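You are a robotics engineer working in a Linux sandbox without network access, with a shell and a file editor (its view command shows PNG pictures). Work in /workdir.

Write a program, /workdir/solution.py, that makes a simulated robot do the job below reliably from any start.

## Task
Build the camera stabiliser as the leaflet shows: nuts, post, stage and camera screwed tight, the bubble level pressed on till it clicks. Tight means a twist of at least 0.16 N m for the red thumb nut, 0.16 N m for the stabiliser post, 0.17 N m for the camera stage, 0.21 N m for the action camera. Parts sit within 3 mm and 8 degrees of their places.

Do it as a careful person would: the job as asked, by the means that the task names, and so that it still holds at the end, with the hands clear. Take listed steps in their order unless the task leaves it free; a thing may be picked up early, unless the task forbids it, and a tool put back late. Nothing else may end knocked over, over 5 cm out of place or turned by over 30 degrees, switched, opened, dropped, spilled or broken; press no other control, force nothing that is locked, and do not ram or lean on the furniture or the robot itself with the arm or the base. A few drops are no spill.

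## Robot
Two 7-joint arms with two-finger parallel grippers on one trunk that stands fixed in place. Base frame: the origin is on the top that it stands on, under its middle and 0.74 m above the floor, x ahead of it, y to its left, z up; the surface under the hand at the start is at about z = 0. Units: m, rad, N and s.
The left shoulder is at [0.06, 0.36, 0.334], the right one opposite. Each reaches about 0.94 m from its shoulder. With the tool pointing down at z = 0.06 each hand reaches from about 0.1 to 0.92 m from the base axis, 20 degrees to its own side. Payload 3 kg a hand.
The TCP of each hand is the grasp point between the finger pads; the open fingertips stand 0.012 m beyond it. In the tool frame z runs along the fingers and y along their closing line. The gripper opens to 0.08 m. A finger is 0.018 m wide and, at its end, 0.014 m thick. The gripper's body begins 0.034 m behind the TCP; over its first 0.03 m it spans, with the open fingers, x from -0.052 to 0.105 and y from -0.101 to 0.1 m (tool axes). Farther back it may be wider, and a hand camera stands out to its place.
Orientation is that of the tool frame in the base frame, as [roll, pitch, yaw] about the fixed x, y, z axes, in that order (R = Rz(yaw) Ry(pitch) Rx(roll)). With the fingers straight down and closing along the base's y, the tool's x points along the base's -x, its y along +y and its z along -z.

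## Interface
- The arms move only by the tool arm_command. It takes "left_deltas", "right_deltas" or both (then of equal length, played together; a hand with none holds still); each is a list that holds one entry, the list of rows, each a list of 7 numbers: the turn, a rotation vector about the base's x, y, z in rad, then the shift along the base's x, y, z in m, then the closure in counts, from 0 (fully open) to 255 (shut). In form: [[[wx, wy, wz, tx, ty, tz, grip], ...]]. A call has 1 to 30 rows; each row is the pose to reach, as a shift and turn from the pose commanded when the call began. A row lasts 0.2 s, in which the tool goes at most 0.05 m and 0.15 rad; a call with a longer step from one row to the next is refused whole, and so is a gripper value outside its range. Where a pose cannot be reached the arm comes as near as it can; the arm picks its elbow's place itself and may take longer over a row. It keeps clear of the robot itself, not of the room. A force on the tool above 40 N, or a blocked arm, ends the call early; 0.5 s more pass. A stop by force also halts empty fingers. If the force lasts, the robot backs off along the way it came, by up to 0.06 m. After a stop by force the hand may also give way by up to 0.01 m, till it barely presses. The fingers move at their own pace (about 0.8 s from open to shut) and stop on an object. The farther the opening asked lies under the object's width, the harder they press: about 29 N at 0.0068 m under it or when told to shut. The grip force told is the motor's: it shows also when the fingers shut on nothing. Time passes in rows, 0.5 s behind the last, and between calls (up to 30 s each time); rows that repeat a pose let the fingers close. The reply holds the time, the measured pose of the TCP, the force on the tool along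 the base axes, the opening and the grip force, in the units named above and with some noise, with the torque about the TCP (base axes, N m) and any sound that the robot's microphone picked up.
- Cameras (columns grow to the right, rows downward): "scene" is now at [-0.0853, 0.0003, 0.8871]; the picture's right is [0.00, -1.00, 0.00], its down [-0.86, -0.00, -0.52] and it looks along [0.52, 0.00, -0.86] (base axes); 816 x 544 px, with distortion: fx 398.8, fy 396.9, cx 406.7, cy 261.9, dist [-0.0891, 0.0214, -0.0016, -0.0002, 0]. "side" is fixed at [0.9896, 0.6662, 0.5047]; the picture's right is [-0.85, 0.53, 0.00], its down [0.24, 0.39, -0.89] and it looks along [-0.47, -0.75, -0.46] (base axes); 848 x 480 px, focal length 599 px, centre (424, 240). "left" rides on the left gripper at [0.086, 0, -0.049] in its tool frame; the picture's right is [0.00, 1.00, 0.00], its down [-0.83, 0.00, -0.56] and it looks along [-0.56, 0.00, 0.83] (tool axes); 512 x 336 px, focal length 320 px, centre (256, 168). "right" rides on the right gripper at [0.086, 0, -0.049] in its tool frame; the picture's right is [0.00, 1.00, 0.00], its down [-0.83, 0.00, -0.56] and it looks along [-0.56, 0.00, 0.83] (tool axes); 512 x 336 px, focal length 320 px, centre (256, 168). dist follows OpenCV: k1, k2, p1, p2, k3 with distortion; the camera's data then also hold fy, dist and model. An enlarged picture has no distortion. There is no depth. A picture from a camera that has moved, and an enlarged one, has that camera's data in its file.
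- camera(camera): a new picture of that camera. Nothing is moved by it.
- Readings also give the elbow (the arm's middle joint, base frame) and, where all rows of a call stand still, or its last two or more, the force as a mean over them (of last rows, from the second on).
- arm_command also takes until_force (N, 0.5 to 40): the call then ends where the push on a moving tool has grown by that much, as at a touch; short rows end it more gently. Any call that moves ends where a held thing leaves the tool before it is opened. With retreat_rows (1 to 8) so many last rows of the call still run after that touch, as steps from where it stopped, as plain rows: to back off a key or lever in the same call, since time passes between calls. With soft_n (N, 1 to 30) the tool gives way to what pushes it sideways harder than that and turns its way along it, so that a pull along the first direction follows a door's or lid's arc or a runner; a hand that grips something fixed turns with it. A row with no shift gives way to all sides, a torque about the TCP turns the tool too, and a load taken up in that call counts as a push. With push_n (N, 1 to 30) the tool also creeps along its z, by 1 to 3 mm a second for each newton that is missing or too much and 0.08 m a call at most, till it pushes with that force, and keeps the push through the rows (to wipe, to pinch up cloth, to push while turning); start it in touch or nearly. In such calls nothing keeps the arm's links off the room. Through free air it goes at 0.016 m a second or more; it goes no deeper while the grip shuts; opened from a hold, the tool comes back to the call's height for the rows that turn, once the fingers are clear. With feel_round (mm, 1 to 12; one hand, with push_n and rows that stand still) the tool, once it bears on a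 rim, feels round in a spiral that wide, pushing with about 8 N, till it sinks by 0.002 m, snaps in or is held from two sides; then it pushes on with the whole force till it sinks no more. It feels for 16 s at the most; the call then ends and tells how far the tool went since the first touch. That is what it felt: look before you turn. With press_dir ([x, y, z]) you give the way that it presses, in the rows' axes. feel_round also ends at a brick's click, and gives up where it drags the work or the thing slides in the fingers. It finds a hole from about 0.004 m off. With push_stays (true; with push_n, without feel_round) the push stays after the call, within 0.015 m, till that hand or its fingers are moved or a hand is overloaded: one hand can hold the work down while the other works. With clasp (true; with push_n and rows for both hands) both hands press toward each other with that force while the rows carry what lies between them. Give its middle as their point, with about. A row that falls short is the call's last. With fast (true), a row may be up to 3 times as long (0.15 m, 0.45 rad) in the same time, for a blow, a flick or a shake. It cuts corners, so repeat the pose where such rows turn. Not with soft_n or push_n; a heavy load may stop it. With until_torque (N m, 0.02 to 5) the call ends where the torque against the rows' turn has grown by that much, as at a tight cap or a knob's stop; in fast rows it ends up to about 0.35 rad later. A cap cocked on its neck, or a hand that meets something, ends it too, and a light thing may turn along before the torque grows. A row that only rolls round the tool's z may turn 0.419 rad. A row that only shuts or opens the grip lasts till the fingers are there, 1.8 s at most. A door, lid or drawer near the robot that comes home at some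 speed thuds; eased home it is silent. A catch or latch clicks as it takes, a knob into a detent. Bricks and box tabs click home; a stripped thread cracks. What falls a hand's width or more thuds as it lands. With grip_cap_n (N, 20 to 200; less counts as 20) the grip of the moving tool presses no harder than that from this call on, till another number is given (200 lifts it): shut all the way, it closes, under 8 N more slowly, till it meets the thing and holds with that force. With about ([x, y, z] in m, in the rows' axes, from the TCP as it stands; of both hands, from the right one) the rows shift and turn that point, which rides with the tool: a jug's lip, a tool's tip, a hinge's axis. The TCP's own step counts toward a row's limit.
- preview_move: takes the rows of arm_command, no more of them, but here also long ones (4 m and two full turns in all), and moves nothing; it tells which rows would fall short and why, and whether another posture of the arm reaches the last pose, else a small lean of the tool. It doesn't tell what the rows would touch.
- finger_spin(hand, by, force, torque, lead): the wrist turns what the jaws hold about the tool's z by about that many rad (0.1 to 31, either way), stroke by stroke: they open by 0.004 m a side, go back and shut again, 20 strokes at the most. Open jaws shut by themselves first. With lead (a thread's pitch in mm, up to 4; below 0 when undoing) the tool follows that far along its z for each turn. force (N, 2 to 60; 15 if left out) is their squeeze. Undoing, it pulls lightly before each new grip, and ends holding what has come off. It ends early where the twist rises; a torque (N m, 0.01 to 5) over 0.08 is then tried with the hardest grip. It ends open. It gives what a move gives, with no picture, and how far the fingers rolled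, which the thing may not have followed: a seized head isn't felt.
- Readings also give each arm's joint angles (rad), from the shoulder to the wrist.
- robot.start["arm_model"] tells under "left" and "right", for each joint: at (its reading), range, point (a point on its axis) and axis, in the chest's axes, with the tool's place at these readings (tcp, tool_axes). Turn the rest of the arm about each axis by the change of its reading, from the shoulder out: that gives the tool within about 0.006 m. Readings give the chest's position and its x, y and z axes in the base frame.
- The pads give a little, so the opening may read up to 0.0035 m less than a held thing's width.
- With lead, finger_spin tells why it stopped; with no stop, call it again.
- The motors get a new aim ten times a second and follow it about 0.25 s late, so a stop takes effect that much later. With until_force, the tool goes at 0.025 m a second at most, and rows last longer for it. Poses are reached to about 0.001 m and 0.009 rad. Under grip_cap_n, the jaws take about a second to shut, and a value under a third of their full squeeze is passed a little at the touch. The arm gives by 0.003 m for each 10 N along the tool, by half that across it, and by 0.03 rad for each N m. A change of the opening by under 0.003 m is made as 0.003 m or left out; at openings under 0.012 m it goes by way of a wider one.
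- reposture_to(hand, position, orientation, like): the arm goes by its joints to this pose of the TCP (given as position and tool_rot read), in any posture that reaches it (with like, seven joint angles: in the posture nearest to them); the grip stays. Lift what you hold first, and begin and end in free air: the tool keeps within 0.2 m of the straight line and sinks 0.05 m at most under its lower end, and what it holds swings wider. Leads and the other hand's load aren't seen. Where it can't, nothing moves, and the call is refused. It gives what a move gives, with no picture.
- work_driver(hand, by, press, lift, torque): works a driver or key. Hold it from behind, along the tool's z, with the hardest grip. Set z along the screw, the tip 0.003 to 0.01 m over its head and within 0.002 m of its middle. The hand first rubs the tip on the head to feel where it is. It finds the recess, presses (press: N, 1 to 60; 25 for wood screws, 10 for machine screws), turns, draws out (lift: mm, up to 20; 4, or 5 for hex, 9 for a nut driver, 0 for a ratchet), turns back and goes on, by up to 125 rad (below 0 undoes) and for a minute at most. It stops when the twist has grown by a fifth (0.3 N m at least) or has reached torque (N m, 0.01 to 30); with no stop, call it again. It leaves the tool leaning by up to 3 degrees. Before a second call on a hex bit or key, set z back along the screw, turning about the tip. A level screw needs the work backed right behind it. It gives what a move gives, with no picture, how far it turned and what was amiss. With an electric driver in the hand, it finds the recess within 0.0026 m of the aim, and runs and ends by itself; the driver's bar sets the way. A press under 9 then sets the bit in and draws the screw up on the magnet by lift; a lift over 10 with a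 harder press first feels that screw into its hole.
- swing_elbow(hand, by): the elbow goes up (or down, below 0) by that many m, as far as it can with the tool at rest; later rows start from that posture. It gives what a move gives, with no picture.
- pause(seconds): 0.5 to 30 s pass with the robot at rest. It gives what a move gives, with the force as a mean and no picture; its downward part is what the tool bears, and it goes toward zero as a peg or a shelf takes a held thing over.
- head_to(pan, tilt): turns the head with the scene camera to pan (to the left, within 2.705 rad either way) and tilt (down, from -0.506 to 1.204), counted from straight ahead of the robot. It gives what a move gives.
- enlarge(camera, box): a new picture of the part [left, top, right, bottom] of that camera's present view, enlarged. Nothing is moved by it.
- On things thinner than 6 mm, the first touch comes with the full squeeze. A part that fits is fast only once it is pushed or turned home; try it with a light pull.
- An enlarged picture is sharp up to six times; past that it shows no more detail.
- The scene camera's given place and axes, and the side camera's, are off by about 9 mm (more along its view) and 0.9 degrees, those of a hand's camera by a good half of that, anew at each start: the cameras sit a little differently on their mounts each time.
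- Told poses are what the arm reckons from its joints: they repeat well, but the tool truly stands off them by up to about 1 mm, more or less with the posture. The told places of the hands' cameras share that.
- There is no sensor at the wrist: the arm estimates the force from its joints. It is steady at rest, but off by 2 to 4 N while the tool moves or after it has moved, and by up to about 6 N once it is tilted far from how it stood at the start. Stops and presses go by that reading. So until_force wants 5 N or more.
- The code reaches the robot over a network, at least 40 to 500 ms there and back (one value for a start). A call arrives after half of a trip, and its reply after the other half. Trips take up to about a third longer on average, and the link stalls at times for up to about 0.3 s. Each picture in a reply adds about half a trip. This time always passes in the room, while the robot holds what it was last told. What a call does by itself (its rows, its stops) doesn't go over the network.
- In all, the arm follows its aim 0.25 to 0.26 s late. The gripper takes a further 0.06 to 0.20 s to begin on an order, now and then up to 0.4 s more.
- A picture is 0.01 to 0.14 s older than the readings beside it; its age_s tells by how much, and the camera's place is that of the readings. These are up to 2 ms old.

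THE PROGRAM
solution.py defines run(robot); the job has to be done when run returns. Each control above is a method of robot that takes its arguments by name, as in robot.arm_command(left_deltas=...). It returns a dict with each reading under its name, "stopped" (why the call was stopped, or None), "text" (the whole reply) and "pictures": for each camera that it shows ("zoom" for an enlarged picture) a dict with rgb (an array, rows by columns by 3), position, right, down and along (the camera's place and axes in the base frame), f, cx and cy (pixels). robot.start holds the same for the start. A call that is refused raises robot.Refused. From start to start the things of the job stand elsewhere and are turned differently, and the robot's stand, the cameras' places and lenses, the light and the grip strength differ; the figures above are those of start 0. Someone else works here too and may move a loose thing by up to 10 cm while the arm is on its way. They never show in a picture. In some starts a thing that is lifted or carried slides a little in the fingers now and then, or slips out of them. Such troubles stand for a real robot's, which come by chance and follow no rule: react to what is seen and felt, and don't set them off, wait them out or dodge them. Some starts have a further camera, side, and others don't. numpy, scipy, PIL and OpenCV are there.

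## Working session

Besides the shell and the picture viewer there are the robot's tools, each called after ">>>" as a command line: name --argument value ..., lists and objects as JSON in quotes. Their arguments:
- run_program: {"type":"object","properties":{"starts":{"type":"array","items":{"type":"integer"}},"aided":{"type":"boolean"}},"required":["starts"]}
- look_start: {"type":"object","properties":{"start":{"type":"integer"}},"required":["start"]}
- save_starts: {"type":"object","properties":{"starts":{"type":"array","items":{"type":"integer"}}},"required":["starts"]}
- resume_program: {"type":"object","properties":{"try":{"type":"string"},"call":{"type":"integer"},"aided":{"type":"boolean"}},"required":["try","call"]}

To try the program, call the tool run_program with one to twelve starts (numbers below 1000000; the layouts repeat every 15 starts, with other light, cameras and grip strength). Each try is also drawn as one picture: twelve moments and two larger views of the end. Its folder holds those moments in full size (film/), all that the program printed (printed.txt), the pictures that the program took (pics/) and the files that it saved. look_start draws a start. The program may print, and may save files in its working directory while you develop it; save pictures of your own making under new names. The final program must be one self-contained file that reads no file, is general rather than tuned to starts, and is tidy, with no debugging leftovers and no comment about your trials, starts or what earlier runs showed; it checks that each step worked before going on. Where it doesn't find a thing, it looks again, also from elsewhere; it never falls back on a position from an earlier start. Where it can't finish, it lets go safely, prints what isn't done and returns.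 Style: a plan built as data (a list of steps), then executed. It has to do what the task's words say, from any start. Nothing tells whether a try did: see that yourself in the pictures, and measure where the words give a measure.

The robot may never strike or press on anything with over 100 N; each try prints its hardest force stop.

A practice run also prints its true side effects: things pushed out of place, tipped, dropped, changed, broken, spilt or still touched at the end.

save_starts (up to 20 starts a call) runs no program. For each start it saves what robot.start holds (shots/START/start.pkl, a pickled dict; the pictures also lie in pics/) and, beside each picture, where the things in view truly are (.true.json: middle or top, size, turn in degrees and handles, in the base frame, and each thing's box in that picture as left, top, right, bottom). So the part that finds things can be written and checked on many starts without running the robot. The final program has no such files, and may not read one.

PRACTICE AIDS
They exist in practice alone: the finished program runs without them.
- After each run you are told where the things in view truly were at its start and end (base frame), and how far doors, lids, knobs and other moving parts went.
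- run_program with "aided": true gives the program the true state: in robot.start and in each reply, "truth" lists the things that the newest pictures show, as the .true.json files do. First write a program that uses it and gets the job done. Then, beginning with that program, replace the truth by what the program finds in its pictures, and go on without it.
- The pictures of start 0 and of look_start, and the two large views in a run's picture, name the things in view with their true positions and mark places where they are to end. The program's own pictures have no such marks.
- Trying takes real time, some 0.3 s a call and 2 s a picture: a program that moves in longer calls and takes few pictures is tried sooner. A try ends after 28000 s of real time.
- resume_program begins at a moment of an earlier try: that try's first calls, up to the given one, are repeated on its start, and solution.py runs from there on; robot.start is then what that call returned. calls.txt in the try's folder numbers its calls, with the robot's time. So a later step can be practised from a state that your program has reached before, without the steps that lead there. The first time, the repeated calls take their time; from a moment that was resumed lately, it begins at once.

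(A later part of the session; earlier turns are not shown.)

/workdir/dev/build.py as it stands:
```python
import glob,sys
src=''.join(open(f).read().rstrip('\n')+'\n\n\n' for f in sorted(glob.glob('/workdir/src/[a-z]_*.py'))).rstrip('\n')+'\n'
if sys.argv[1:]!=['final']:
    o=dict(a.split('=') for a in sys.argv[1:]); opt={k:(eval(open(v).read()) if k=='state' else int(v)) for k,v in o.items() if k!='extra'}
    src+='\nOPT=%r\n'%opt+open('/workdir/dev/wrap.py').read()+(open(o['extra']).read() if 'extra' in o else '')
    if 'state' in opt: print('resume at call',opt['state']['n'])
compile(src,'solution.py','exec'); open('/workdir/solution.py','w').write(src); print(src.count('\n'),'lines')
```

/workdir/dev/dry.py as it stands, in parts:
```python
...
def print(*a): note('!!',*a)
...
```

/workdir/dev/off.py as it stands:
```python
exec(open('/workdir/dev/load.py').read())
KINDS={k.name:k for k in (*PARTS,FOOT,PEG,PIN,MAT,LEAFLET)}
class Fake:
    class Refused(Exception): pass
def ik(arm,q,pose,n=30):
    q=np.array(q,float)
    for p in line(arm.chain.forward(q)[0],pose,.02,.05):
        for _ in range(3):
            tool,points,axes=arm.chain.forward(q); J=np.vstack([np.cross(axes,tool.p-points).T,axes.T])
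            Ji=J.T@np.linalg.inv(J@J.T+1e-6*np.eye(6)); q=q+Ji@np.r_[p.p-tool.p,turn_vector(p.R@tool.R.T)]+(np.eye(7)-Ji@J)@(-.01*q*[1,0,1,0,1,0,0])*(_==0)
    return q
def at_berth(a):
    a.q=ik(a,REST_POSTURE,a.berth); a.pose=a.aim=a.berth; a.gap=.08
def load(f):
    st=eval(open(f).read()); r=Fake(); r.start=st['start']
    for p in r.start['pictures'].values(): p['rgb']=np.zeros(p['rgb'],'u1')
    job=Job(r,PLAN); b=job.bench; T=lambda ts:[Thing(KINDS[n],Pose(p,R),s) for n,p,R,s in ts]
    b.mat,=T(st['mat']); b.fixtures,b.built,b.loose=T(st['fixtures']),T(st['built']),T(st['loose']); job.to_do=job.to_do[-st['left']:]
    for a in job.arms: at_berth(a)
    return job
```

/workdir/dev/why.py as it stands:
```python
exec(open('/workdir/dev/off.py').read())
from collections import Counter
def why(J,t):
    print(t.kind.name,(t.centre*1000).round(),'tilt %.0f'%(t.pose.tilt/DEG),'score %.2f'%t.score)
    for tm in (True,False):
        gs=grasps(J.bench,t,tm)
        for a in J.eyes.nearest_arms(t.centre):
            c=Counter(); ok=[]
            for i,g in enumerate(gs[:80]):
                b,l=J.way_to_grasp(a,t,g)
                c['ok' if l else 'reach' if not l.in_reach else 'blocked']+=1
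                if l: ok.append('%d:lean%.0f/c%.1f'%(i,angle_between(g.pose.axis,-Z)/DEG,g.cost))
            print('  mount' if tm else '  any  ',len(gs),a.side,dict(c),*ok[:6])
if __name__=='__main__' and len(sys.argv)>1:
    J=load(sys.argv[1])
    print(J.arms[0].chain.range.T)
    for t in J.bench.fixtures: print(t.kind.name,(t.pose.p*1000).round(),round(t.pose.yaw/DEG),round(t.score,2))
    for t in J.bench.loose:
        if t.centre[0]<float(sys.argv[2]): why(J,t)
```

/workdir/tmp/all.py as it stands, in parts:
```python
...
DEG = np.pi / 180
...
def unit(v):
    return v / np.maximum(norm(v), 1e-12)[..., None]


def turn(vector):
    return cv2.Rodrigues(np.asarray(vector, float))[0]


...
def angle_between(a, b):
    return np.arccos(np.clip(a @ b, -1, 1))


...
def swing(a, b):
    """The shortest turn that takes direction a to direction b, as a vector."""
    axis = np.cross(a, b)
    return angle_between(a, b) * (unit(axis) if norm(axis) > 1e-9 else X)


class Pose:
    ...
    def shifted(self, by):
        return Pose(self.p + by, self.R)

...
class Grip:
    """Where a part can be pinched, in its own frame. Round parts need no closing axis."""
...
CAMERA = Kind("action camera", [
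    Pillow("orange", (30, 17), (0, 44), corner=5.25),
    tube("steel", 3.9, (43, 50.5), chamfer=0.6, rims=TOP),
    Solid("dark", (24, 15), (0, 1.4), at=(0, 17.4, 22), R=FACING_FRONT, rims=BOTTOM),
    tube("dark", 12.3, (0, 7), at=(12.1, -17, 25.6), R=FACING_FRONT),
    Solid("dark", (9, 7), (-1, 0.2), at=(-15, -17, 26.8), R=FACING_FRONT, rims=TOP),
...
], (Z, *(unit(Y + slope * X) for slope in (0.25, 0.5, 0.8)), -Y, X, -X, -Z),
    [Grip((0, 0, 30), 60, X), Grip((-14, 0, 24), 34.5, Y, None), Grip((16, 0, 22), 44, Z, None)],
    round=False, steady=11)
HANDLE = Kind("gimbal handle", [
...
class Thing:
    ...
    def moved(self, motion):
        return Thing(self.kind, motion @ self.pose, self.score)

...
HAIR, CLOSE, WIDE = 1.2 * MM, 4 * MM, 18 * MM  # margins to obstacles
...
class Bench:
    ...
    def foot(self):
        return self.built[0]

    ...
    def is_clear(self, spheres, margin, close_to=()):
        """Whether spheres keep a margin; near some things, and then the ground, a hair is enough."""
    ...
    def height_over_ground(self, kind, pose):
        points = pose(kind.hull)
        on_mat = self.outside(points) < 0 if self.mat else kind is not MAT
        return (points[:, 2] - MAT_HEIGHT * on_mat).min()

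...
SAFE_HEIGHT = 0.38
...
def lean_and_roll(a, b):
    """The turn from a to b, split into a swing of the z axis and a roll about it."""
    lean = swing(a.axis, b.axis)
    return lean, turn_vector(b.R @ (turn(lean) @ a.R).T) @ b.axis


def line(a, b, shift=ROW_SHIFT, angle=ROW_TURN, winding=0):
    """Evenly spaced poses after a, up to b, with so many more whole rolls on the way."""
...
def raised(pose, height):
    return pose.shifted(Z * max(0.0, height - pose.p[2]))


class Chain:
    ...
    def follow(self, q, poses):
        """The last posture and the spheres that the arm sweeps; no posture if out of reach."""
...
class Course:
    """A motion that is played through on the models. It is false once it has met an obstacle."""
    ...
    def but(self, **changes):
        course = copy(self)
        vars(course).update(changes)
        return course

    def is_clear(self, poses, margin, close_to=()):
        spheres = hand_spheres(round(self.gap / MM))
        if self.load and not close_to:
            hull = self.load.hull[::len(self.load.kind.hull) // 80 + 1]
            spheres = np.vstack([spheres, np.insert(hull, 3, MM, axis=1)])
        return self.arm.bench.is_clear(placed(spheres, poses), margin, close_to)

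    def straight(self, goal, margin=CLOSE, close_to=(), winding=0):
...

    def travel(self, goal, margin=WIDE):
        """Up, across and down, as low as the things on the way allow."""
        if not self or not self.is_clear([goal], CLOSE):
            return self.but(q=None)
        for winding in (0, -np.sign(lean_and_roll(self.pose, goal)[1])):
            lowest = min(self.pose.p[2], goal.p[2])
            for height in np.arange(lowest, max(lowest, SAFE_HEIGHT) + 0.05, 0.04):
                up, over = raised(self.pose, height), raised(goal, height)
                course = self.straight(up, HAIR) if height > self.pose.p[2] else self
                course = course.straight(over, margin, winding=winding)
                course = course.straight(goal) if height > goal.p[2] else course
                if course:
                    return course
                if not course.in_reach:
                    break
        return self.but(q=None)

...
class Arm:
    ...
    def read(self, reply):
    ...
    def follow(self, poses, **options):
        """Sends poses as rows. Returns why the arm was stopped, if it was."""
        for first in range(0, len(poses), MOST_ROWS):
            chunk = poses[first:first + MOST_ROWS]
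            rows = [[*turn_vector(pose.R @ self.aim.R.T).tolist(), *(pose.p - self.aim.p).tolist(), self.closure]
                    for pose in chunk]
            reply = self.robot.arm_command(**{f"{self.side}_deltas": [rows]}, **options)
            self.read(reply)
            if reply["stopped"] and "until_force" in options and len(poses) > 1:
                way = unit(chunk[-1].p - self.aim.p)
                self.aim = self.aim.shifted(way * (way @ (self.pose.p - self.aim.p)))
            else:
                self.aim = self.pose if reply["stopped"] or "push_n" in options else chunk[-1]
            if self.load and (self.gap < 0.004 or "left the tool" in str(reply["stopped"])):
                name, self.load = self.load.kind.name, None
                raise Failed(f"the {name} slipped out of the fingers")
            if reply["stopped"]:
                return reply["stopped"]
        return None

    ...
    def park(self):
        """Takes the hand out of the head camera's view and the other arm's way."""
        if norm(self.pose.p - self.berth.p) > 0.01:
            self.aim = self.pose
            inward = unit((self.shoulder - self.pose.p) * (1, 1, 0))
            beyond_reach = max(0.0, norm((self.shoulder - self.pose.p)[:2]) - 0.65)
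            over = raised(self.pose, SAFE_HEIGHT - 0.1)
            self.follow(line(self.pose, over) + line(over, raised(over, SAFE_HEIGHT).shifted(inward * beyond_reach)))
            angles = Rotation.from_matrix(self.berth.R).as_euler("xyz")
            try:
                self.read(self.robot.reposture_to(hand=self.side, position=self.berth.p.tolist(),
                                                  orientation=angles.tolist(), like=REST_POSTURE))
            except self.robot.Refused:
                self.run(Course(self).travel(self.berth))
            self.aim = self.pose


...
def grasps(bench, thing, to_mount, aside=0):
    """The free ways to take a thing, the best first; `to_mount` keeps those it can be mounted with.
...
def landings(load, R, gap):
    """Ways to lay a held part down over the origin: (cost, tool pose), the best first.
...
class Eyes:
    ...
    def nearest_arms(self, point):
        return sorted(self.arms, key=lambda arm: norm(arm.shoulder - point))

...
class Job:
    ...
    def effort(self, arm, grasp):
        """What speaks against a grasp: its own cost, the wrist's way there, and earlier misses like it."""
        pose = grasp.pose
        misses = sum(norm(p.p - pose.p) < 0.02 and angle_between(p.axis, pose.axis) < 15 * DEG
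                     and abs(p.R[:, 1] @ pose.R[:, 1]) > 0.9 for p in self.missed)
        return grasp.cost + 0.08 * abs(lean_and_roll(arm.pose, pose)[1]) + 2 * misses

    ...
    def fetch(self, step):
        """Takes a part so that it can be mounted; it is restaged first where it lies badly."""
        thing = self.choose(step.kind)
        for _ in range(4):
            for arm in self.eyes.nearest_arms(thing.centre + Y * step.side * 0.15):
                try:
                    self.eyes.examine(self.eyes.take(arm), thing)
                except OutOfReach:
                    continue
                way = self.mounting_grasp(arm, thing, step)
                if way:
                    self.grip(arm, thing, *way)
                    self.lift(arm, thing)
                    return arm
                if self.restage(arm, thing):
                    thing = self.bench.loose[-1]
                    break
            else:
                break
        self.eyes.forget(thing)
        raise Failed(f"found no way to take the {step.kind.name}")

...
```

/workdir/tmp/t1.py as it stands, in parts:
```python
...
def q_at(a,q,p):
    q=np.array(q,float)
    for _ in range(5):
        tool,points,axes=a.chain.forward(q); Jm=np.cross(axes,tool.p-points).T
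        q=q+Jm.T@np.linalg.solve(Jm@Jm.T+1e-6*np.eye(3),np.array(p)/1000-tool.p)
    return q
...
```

```bash
cd /workdir; (python dev/rests.py nut,level,nut,level 2 > tmp/d1.txt 2>&1 &) ; python dev/rests.py handle2,stage,post,collar 3; cat tmp/d1.txt
```

```text
handle2 [0. 0. 1.] [-0.08  0.2   0.04] l:hand@413,207/t0 lean0 m18 OK cpu 1
handle2 [1. 0. 0.] [-0.12 -0.01  0.02] l:hand@373,-115/t90 lean0 m18 -> 591,118/t90 l:hand@591,118/t90 lean0 m18 OK cpu 4
handle2 [-1. -0. -0.] [ 0.09 -0.22  0.02] r:hand@588,-327/t90 lean0 m18 OK cpu 1
handle2 [ 0.   0.7 -0.7] [0.03 0.27 0.05] l:hand@525,163/t135 lean0 m18 -> 591,118/t135 l:hand@591,118/t135 lean0 m18 -> 591,118/t135 l:hand@591,118/t135 lean0 m18 -> 591,118/t135 l:hand@591,118/t135 lean0 m18 -> 591,118/t135 FAILED found no way to take the gimbal handle cpu 22
stage [0. 0. 1.] [ 0.05 -0.12  0.01] OK cpu 2
stage [1. 0. 0.] [ 0.13 -0.13  0.02] l:stag@622,-34/t90 lean20 m18 -> 384,-59/t0 OK cpu 4
stage [ 0.8  0.  -0.6] [-0.11  0.12  0.02] l:stag@380,12/t130 lean0 m18 -> 564,115/t90 l:stag@564,115/t90 lean50 m18 -> 578,205/t0 OK cpu 28
stage [0.8 0.  0.6] [-0.12  0.1   0.02] -> 595,172/t0 OK cpu 4
stage [ 0.3  0.  -1. ] [ 0.06 -0.17  0.01] r:stag@550,-161/t163 lean8 m18 -> 551,-262/t90 r:stag@551,-262/t90 lean50 m18 -> 551,-262/t0 OK cpu 29
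post [1. 0. 0.] [-0.08 -0.11  0.01] r:post@419,-211/t90 lean30 m10 -> 552,-336/t0 OK cpu 3
collar [0. 0. 1.] [0.02 0.25 0.01] OK cpu 1
collar [1. 0. 0.] [ 0.09 -0.2   0.01] r:coll@580,-193/t90 lean30 m18 -> 547,-243/t0 OK cpu 3
nut [0. 0. 1.] [-0.05  0.19  0.01] FAILED found no way to take the red thumb nut cpu 13
nut [1. 0. 0.] [0.02 0.13 0.01] FAILED found no way to take the red thumb nut cpu 4
nut [-0. -0. -1.] [-0.06  0.09  0.01] r:nut@436,96/t180 lean20 m4 -> 545,-242/t90 r:nut@545,-242/t90 lean30 m18 -> 545,-242/t0 OK cpu 12
level [0. 0. 1.] [-0.09 -0.04  0.01] OK cpu 2
level [1. 0. 0.] [0.04 0.29 0.01] l:leve@531,289/t90 lean40 m18 -> 562,309/t0 OK cpu 2
level [-0. -0. -1.] [-0.03 -0.19  0.01] l:leve@466,-89/t180 lean50 m18 -> 561,407/t90 l:leve@561,407/t90 lean40 m18 -> 561,347/t0 OK cpu 23
nut [0. 0. 1.] [ 0.11 -0.02  0.01] OK cpu 1
nut [1. 0. 0.] [-0.1  -0.24  0.01] r:nut@391,-144/t90 lean40 m18 -> 483,-99/t0 OK cpu 32
nut [-0. -0. -1.] [ 0.09 -0.04  0.01] r:nut@589,62/t180 lean30 m18 -> 528,-129/t90 r:nut@528,-129/t90 lean30 m18 -> 529,-189/t0 OK cpu 13
level [0. 0. 1.] [0.03 0.2  0.01] OK cpu 1
```

```bash
cd /workdir; cat > tmp/r2.py <<'E'
exec(open('/workdir/dev/why.py').read().split("if __name__")[0])
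J=load('runs/024_start51/state17.txt'); b=J.bench
t=[t for t in b.loose if t.kind is CAMERA][0]; b.loose=[t]
for up in CAMERA.rests[1:]:
  t.pose=Pose((.55,-.289,0),turn(swing(up,Z))); t.pose=t.pose.shifted(-Z*b.height_over_ground(t.kind,t.pose)); print('rest',up)
  out=[]
  for g in grasps(b,t,False):
    lean=round(angle_between(g.pose.axis,-Z)/DEG*np.sign(g.pose.R[2,0]+1e-9)); w=landings(g.load,g.pose.R,g.gap)
    if w: out.append((round(w[0][0]+g.cost,1),'w%d lean%d>%d tilt%d'%(g.width*1000,lean,angle_between(w[0][1].axis,-Z)/DEG,g.load.moved(w[0][1]).pose.tilt/DEG)))
  print('   ',sorted(out)[:7])
E
python tmp/r2.py
```

```text
rest [0.243 0.97  0.   ]
    [(np.float64(1.4), 'w60 lean-33>59 tilt0'), (np.float64(1.6), 'w60 lean-24>64 tilt5'), (np.float64(1.6), 'w60 lean51>37 tilt2'), (np.float64(2.2), 'w60 lean-17>69 tilt11'), (np.float64(2.2), 'w60 lean42>39 tilt11'), (np.float64(4.7), 'w44 lean0>0 tilt90'), (np.float64(4.7), 'w44 lean0>0 tilt90')]
rest [0.447 0.894 0.   ]
    [(np.float64(2.1), 'w60 lean-39>60 tilt0'), (np.float64(2.2), 'w60 lean-33>65 tilt5'), (np.float64(2.2), 'w60 lean55>35 tilt5'), (np.float64(2.5), 'w60 lean-28>70 tilt11'), (np.float64(3.3), 'w60 lean47>40 tilt11'), (np.float64(4.7), 'w44 lean0>0 tilt90'), (np.float64(4.7), 'w44 lean0>0 tilt90')]
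rest [0.625 0.781 0.   ]
    [(np.float64(4.7), 'w44 lean0>0 tilt90'), (np.float64(4.7), 'w44 lean0>0 tilt90'), (np.float64(4.8), 'w44 lean-10>2 tilt90'), (np.float64(4.8), 'w44 lean10>2 tilt90'), (np.float64(5.0), 'w44 lean-10>10 tilt90'), (np.float64(5.0), 'w44 lean-20>4 tilt90'), (np.float64(5.0), 'w44 lean10>10 tilt90')]
rest [-0. -1. -0.]
    [(np.float64(2.7), 'w60 lean-10>69 tilt11'), (np.float64(4.7), 'w44 lean0>0 tilt90'), (np.float64(4.7), 'w44 lean0>0 tilt90'), (np.float64(4.7), 'w60 lean0>0 tilt90'), (np.float64(4.7), 'w60 lean0>0 tilt90'), (np.float64(4.9), 'w44 lean-10>10 tilt89'), (np.float64(4.9), 'w44 lean-10>10 tilt89')]
rest [1. 0. 0.]
    [(np.float64(4.7), 'w44 lean0>0 tilt90'), (np.float64(4.7), 'w44 lean0>0 tilt90'), (np.float64(4.9), 'w44 lean-10>10 tilt90'), (np.float64(4.9), 'w44 lean10>10 tilt90'), (np.float64(4.9), 'w44 lean10>9 tilt90'), (np.float64(5.2), 'w44 lean-20>19 tilt90'), (np.float64(5.2), 'w44 lean20>19 tilt90')]
rest [-1. -0. -0.]
    [(np.float64(1.0), 'w34 lean-30>59 tilt0'), (np.float64(1.0), 'w34 lean-40>50 tilt0'), (np.float64(1.2), 'w34 lean-20>61 tilt8'), (np.float64(1.2), 'w34 lean-50>40 tilt0'), (np.float64(1.2), 'w34 lean50>31 tilt8'), (np.float64(2.2), 'w34 lean-10>69 tilt11'), (np.float64(2.6), 'w34 lean40>39 tilt11')]
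rest [-0. -0. -1.]
    [(np.float64(5.9), 'w34 lean-30>54 tilt95'), (np.float64(5.9), 'w34 lean0>79 tilt101'), (np.float64(6.1), 'w34 lean-10>77 tilt92'), (np.float64(6.4), 'w34 lean-20>70 tilt90'), (np.float64(6.4), 'w34 lean-30>59 tilt90'), (np.float64(6.5), 'w60 lean-30>54 tilt95'), (np.float64(6.7), 'w60 lean-30>58 tilt92')]
```

```bash
cd /workdir; cat > tmp/e3.py <<'E'
import sys; sys.path.insert(0,'/workdir/dev'); from ed import ed
ed('b_parts','''    [Grip((0, 0, 30), 60, X), Grip((-14, 0, 24), 34.5, Y, None), Grip((16, 0, 22), 44, Z, None)],
''','''    [Grip((0, 0, 30), 60, X), Grip((-14, 0, 24), 34.5, Y, None), Grip((14, -3.3, 25), 41.5, Y, None),
     Grip((16, 0, 22), 44, Z, None)],
''')
ed('d_arm','''    def travel(self, goal, margin=WIDE):
        """Up, across and down, as low as the things on the way allow."""
        if not self or not self.is_clear([goal], CLOSE):
            return self.but(q=None)
        for winding in (0, -np.sign(lean_and_roll(self.pose, goal)[1])):
            lowest = min(self.pose.p[2], goal.p[2])
            for height in np.arange(lowest, max(lowest, SAFE_HEIGHT) + 0.05, 0.04):
                up, over = raised(self.pose, height), raised(goal, height)
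                course = self.straight(up, HAIR) if height > self.pose.p[2] else self
''','''    def into_the_open(self):
        """Steps aside from the work if it overhangs the hand."""
        bench = self.arm.bench
        if bench.built and not self.is_clear(line(self.pose, raised(self.pose, SAFE_HEIGHT), 0.02), HAIR):
            aside = self.pose.shifted(0.07 * unit((self.pose.p - bench.foot.pose.p) * (1, 1, 0)))
            return self.straight(aside, HAIR) or self
        return self

    def travel(self, goal, margin=WIDE):
        """Up, across and down, as low as the things on the way allow."""
        if not self or not self.is_clear([goal], CLOSE):
            return self.but(q=None)
        start = self.into_the_open()
        for winding in (0, -np.sign(lean_and_roll(start.pose, goal)[1])):
            lowest = min(start.pose.p[2], goal.p[2])
            for height in np.arange(lowest, max(lowest, SAFE_HEIGHT) + 0.05, 0.04):
                up, over = raised(start.pose, height), raised(goal, height)
                course = start.straight(up, HAIR) if height > start.pose.p[2] else start
''','''            self.aim = self.pose
            inward = unit(''','''            self.aim = self.pose
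            self.follow(Course(self).into_the_open().rows)
            inward = unit(''','''            self.follow(line(self.pose, over) + line(over,''','''            self.follow(line(self.aim, over) + line(over,''')
ed('f_job','''        for _ in range(4):
            for arm in self.eyes.nearest_arms(''','''        for _ in range(5):
            for arm in self.eyes.nearest_arms(''')
E
python tmp/e3.py; cat dev/survey.py; ls shots | head -40; cat tmp/d1.txt | tail -3
```

```text
exec(open('/workdir/dev/load.py').read())
class Replay:
    class Refused(Exception): pass
    def __init__(s,run):
        s.P=pics(run); s.start=pickle.load(open('/workdir/shots/0/start.pkl','rb'))
        k=max(i for i,d in enumerate(s.P[:8]) if 'scene' in d['file']); s.P=s.P[k:]
    def pic(s): d=s.P.pop(0); return {**d,'rgb':cv2.imread(d['file'])[...,::-1]}
    def head_to(s,**k): pass
    def camera(s,camera): return {'pictures':{camera:s.pic()}}
    def enlarge(s,**k): return {'pictures':{'zoom':s.pic()}}
Arm.park=lambda s:None
for run in sys.argv[1:]:
    lay=int(run.split('start')[-1])%15
    T={(t['name'],tuple(t['centre'])):t for f in glob.glob('/workdir/shots/%d/pics/*.true.json'%lay) for t in json.load(open(f))['things']}.values()
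    J=Job(Replay(run),PLAN); t0=time.time(); J.eyes.first_survey(); bad=[]; sc=[]
    off=J.bench.foot.centre-([u['centre'] for u in T if u['name']==FOOT.name]+[J.bench.foot.centre])[0]
    for t in J.bench.loose:
        e=min([norm(t.centre-off-u['centre']) for u in T if u['name']==t.kind.name]+[9]); sc.append(t.score)
        if e>.012: bad.append('%s@%d,%d s%.2f e%d'%(t.kind.name,*t.centre[:2]*1000,t.score,e*1000))
    print(run,'n',len(J.bench.loose),'min %.2f'%min(sc),'lack',[k.name for k in J.eyes.lacking()],bad,'peg',[((t.pose.p-J.bench.foot.pose.p)*1000).round() for t in J.bench.fixtures[1:]],{t.kind.name[:4]:round(float(t.score),2) for t in J.bench.things if t.kind.radius>.035},'%.0fs'%(time.time()-t0),flush=True)
0
1
10
11
12
13
14
2
3
4
5
6
7
8
9
level [-0. -0. -1.] [-0.06 -0.01  0.01] r:leve@437,89/t180 lean30 m10 -> 531,-192/t180 r:leve@531,-192/t180 lean50 m18 -> 531,-192/t90 r:leve@531,-192/t90 lean50 m18 -> 531,-192/t0 -> 531,-192/t0 FAILED found no way to take the bubble level cpu 428
> 563,-362/t0 OK cpu 2
level [-0. -0. -1.] [-0.01  0.24  0.01] l:leve@482,241/t180 lean50 m18 -> 562,309/t90 l:leve@562,309/t90 lean50 m18 -> 562,309/t0 OK cpu 9
```

```bash
cd /workdir; cat > tmp/e4.py <<'E'
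import sys; sys.path.insert(0,'/workdir/dev'); from ed import ed
ed('f_job','''        ranked = []
        for grasp in grasps(self.bench, thing, False):
            ways = landings(grasp.load, grasp.pose.R, grasp.gap)
            if ways:
                ranked.append((ways[0][0] + self.effort(arm, grasp), grasp))
''','''        ranked, ways = [], {}
        for grasp in grasps(self.bench, thing, False):
            load = grasp.load
            alike = tuple(np.r_[grasp.pose.R[2], load.pose.axis, 50 * load.centre, 10 * grasp.gap].round(2))
            if alike not in ways:
                ways[alike] = landings(load, grasp.pose.R, grasp.gap)
            if ways[alike]:
                ranked.append((ways[alike][0][0] + self.effort(arm, grasp), grasp))
''')
E
python tmp/e4.py; (python dev/survey.py runs/024_start{45,46,47,48,49,50} > tmp/d1.txt 2>&1 &); python dev/survey.py runs/024_start{51,52,53,54,55,56} | cut -c1-330; sleep 5; cut -c1-330 tmp/d1.txt
```

```text
runs/024_start51 n 15 min 0.39 lack [] [] peg [array([-76., 276.,  -0.])] {'mat': 0.41, 'leaf': 0.48, 'wood': 0.7, 'stab': 0.49, 'acti': 0.58, 'gimb': 0.43} 13s
runs/024_start52 n 15 min 0.31 lack [] ['stabiliser post@421,302 s0.55 e12', 'action camera@572,288 s0.71 e14', 'bearing ring@633,197 s0.76 e14', 'red thumb nut@437,-38 s0.67 e14', 'top collar@671,404 s0.67 e14', 'small counterweight@626,81 s0.65 e14', 'camera stage@471,380 s0.56 e13', 'bubble level@649,451 s0.54 e13', 'large co
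runs/024_start53 n 15 min 0.44 lack [] [] peg [array([-76., 277.,  -0.])] {'mat': 0.39, 'leaf': 0.35, 'wood': 0.58, 'stab': 0.54, 'acti': 0.61, 'gimb': 0.59} 18s
runs/024_start54 n 15 min 0.44 lack [] [] peg [array([-77., 275.,  -0.])] {'mat': 0.47, 'leaf': 0.59, 'wood': 0.56, 'stab': 0.49, 'acti': 0.52, 'gimb': 0.45} 15s
runs/024_start55 n 15 min 0.48 lack [] [] peg [array([-79., 275.,  -0.])] {'mat': 0.53, 'leaf': 0.45, 'wood': 0.58, 'stab': 0.54, 'acti': 0.65, 'gimb': 0.55} 18s
runs/024_start56 n 15 min 0.44 lack [] [] peg [array([-74., 276.,  -0.])] {'mat': 0.55, 'leaf': 0.38, 'wood': 0.59, 'stab': 0.53, 'acti': 0.6, 'gimb': 0.52} 14s
runs/024_start45 n 15 min 0.44 lack [] [] peg [array([-71., 277.,  -0.])] {'mat': 0.45, 'leaf': 0.62, 'wood': 0.32, 'stab': 0.49, 'acti': 0.67, 'gimb': 0.59} 23s
runs/024_start46 n 15 min 0.26 lack [] ['large counterweight@570,-518 s0.42 e12', 'large counterweight@319,-472 s0.26 e13'] peg [array([-68., 278.,  -0.])] {'mat': 0.5, 'leaf': 0.59, 'wood': 0.61, 'stab': 0.49, 'acti': 0.66, 'gimb': 0.59} 15s
runs/024_start47 n 15 min 0.40 lack [] [] peg [array([-75., 276.,  -0.])] {'mat': 0.56, 'leaf': 0.48, 'wood': 0.61, 'stab': 0.42, 'acti': 0.5, 'gimb': 0.4} 18s
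runs/024_start48 n 15 min 0.30 lack [] [] peg [array([-78., 276.,  -0.])] {'mat': 0.58, 'leaf': 0.66, 'wood': 0.6, 'stab': 0.53, 'acti': 0.63, 'gimb': 0.32} 20s
runs/024_start49 n 15 min 0.45 lack [] [] peg [array([-74., 276.,  -0.])] {'mat': 0.36, 'leaf': 0.66, 'wood': 0.58, 'stab': 0.51, 'gimb': 0.56, 'acti': 0.49} 18s
```

```bash
cd /workdir; python dev/dry.py runs/020_start20/state02.txt 2>&1 | tail -1 | cut -c1-400; python dev/build.py wall=7500 calls=1500; cp -r src tmp/src_025
```

```text
020_start20 -> 561,220/t0 l:hand@293,152/t90 lean10 m4 -> 427,-231/t90 r:hand@427,-231/t90 lean0 m18 -> 487,-216/t90 r:hand@487,-216/t90 lean0 m18 LIMIT [ 0.5  0.3 -0.2  2.5  0.1  0.4  2.1] [ 0.51 -0.23  0.08] [handle yaw -15 tool [ 0.3  1.  -0. ]] l:came@327,295/t93 lean20 m18 -> 565,171/t90 l:came@565,171/t90 lean33 m18 -> 565,171/t0 l:leve@625,367/t88 lean40 m18 -> 562,308/t0 | left 0 elbow 0.5
2188 lines
```

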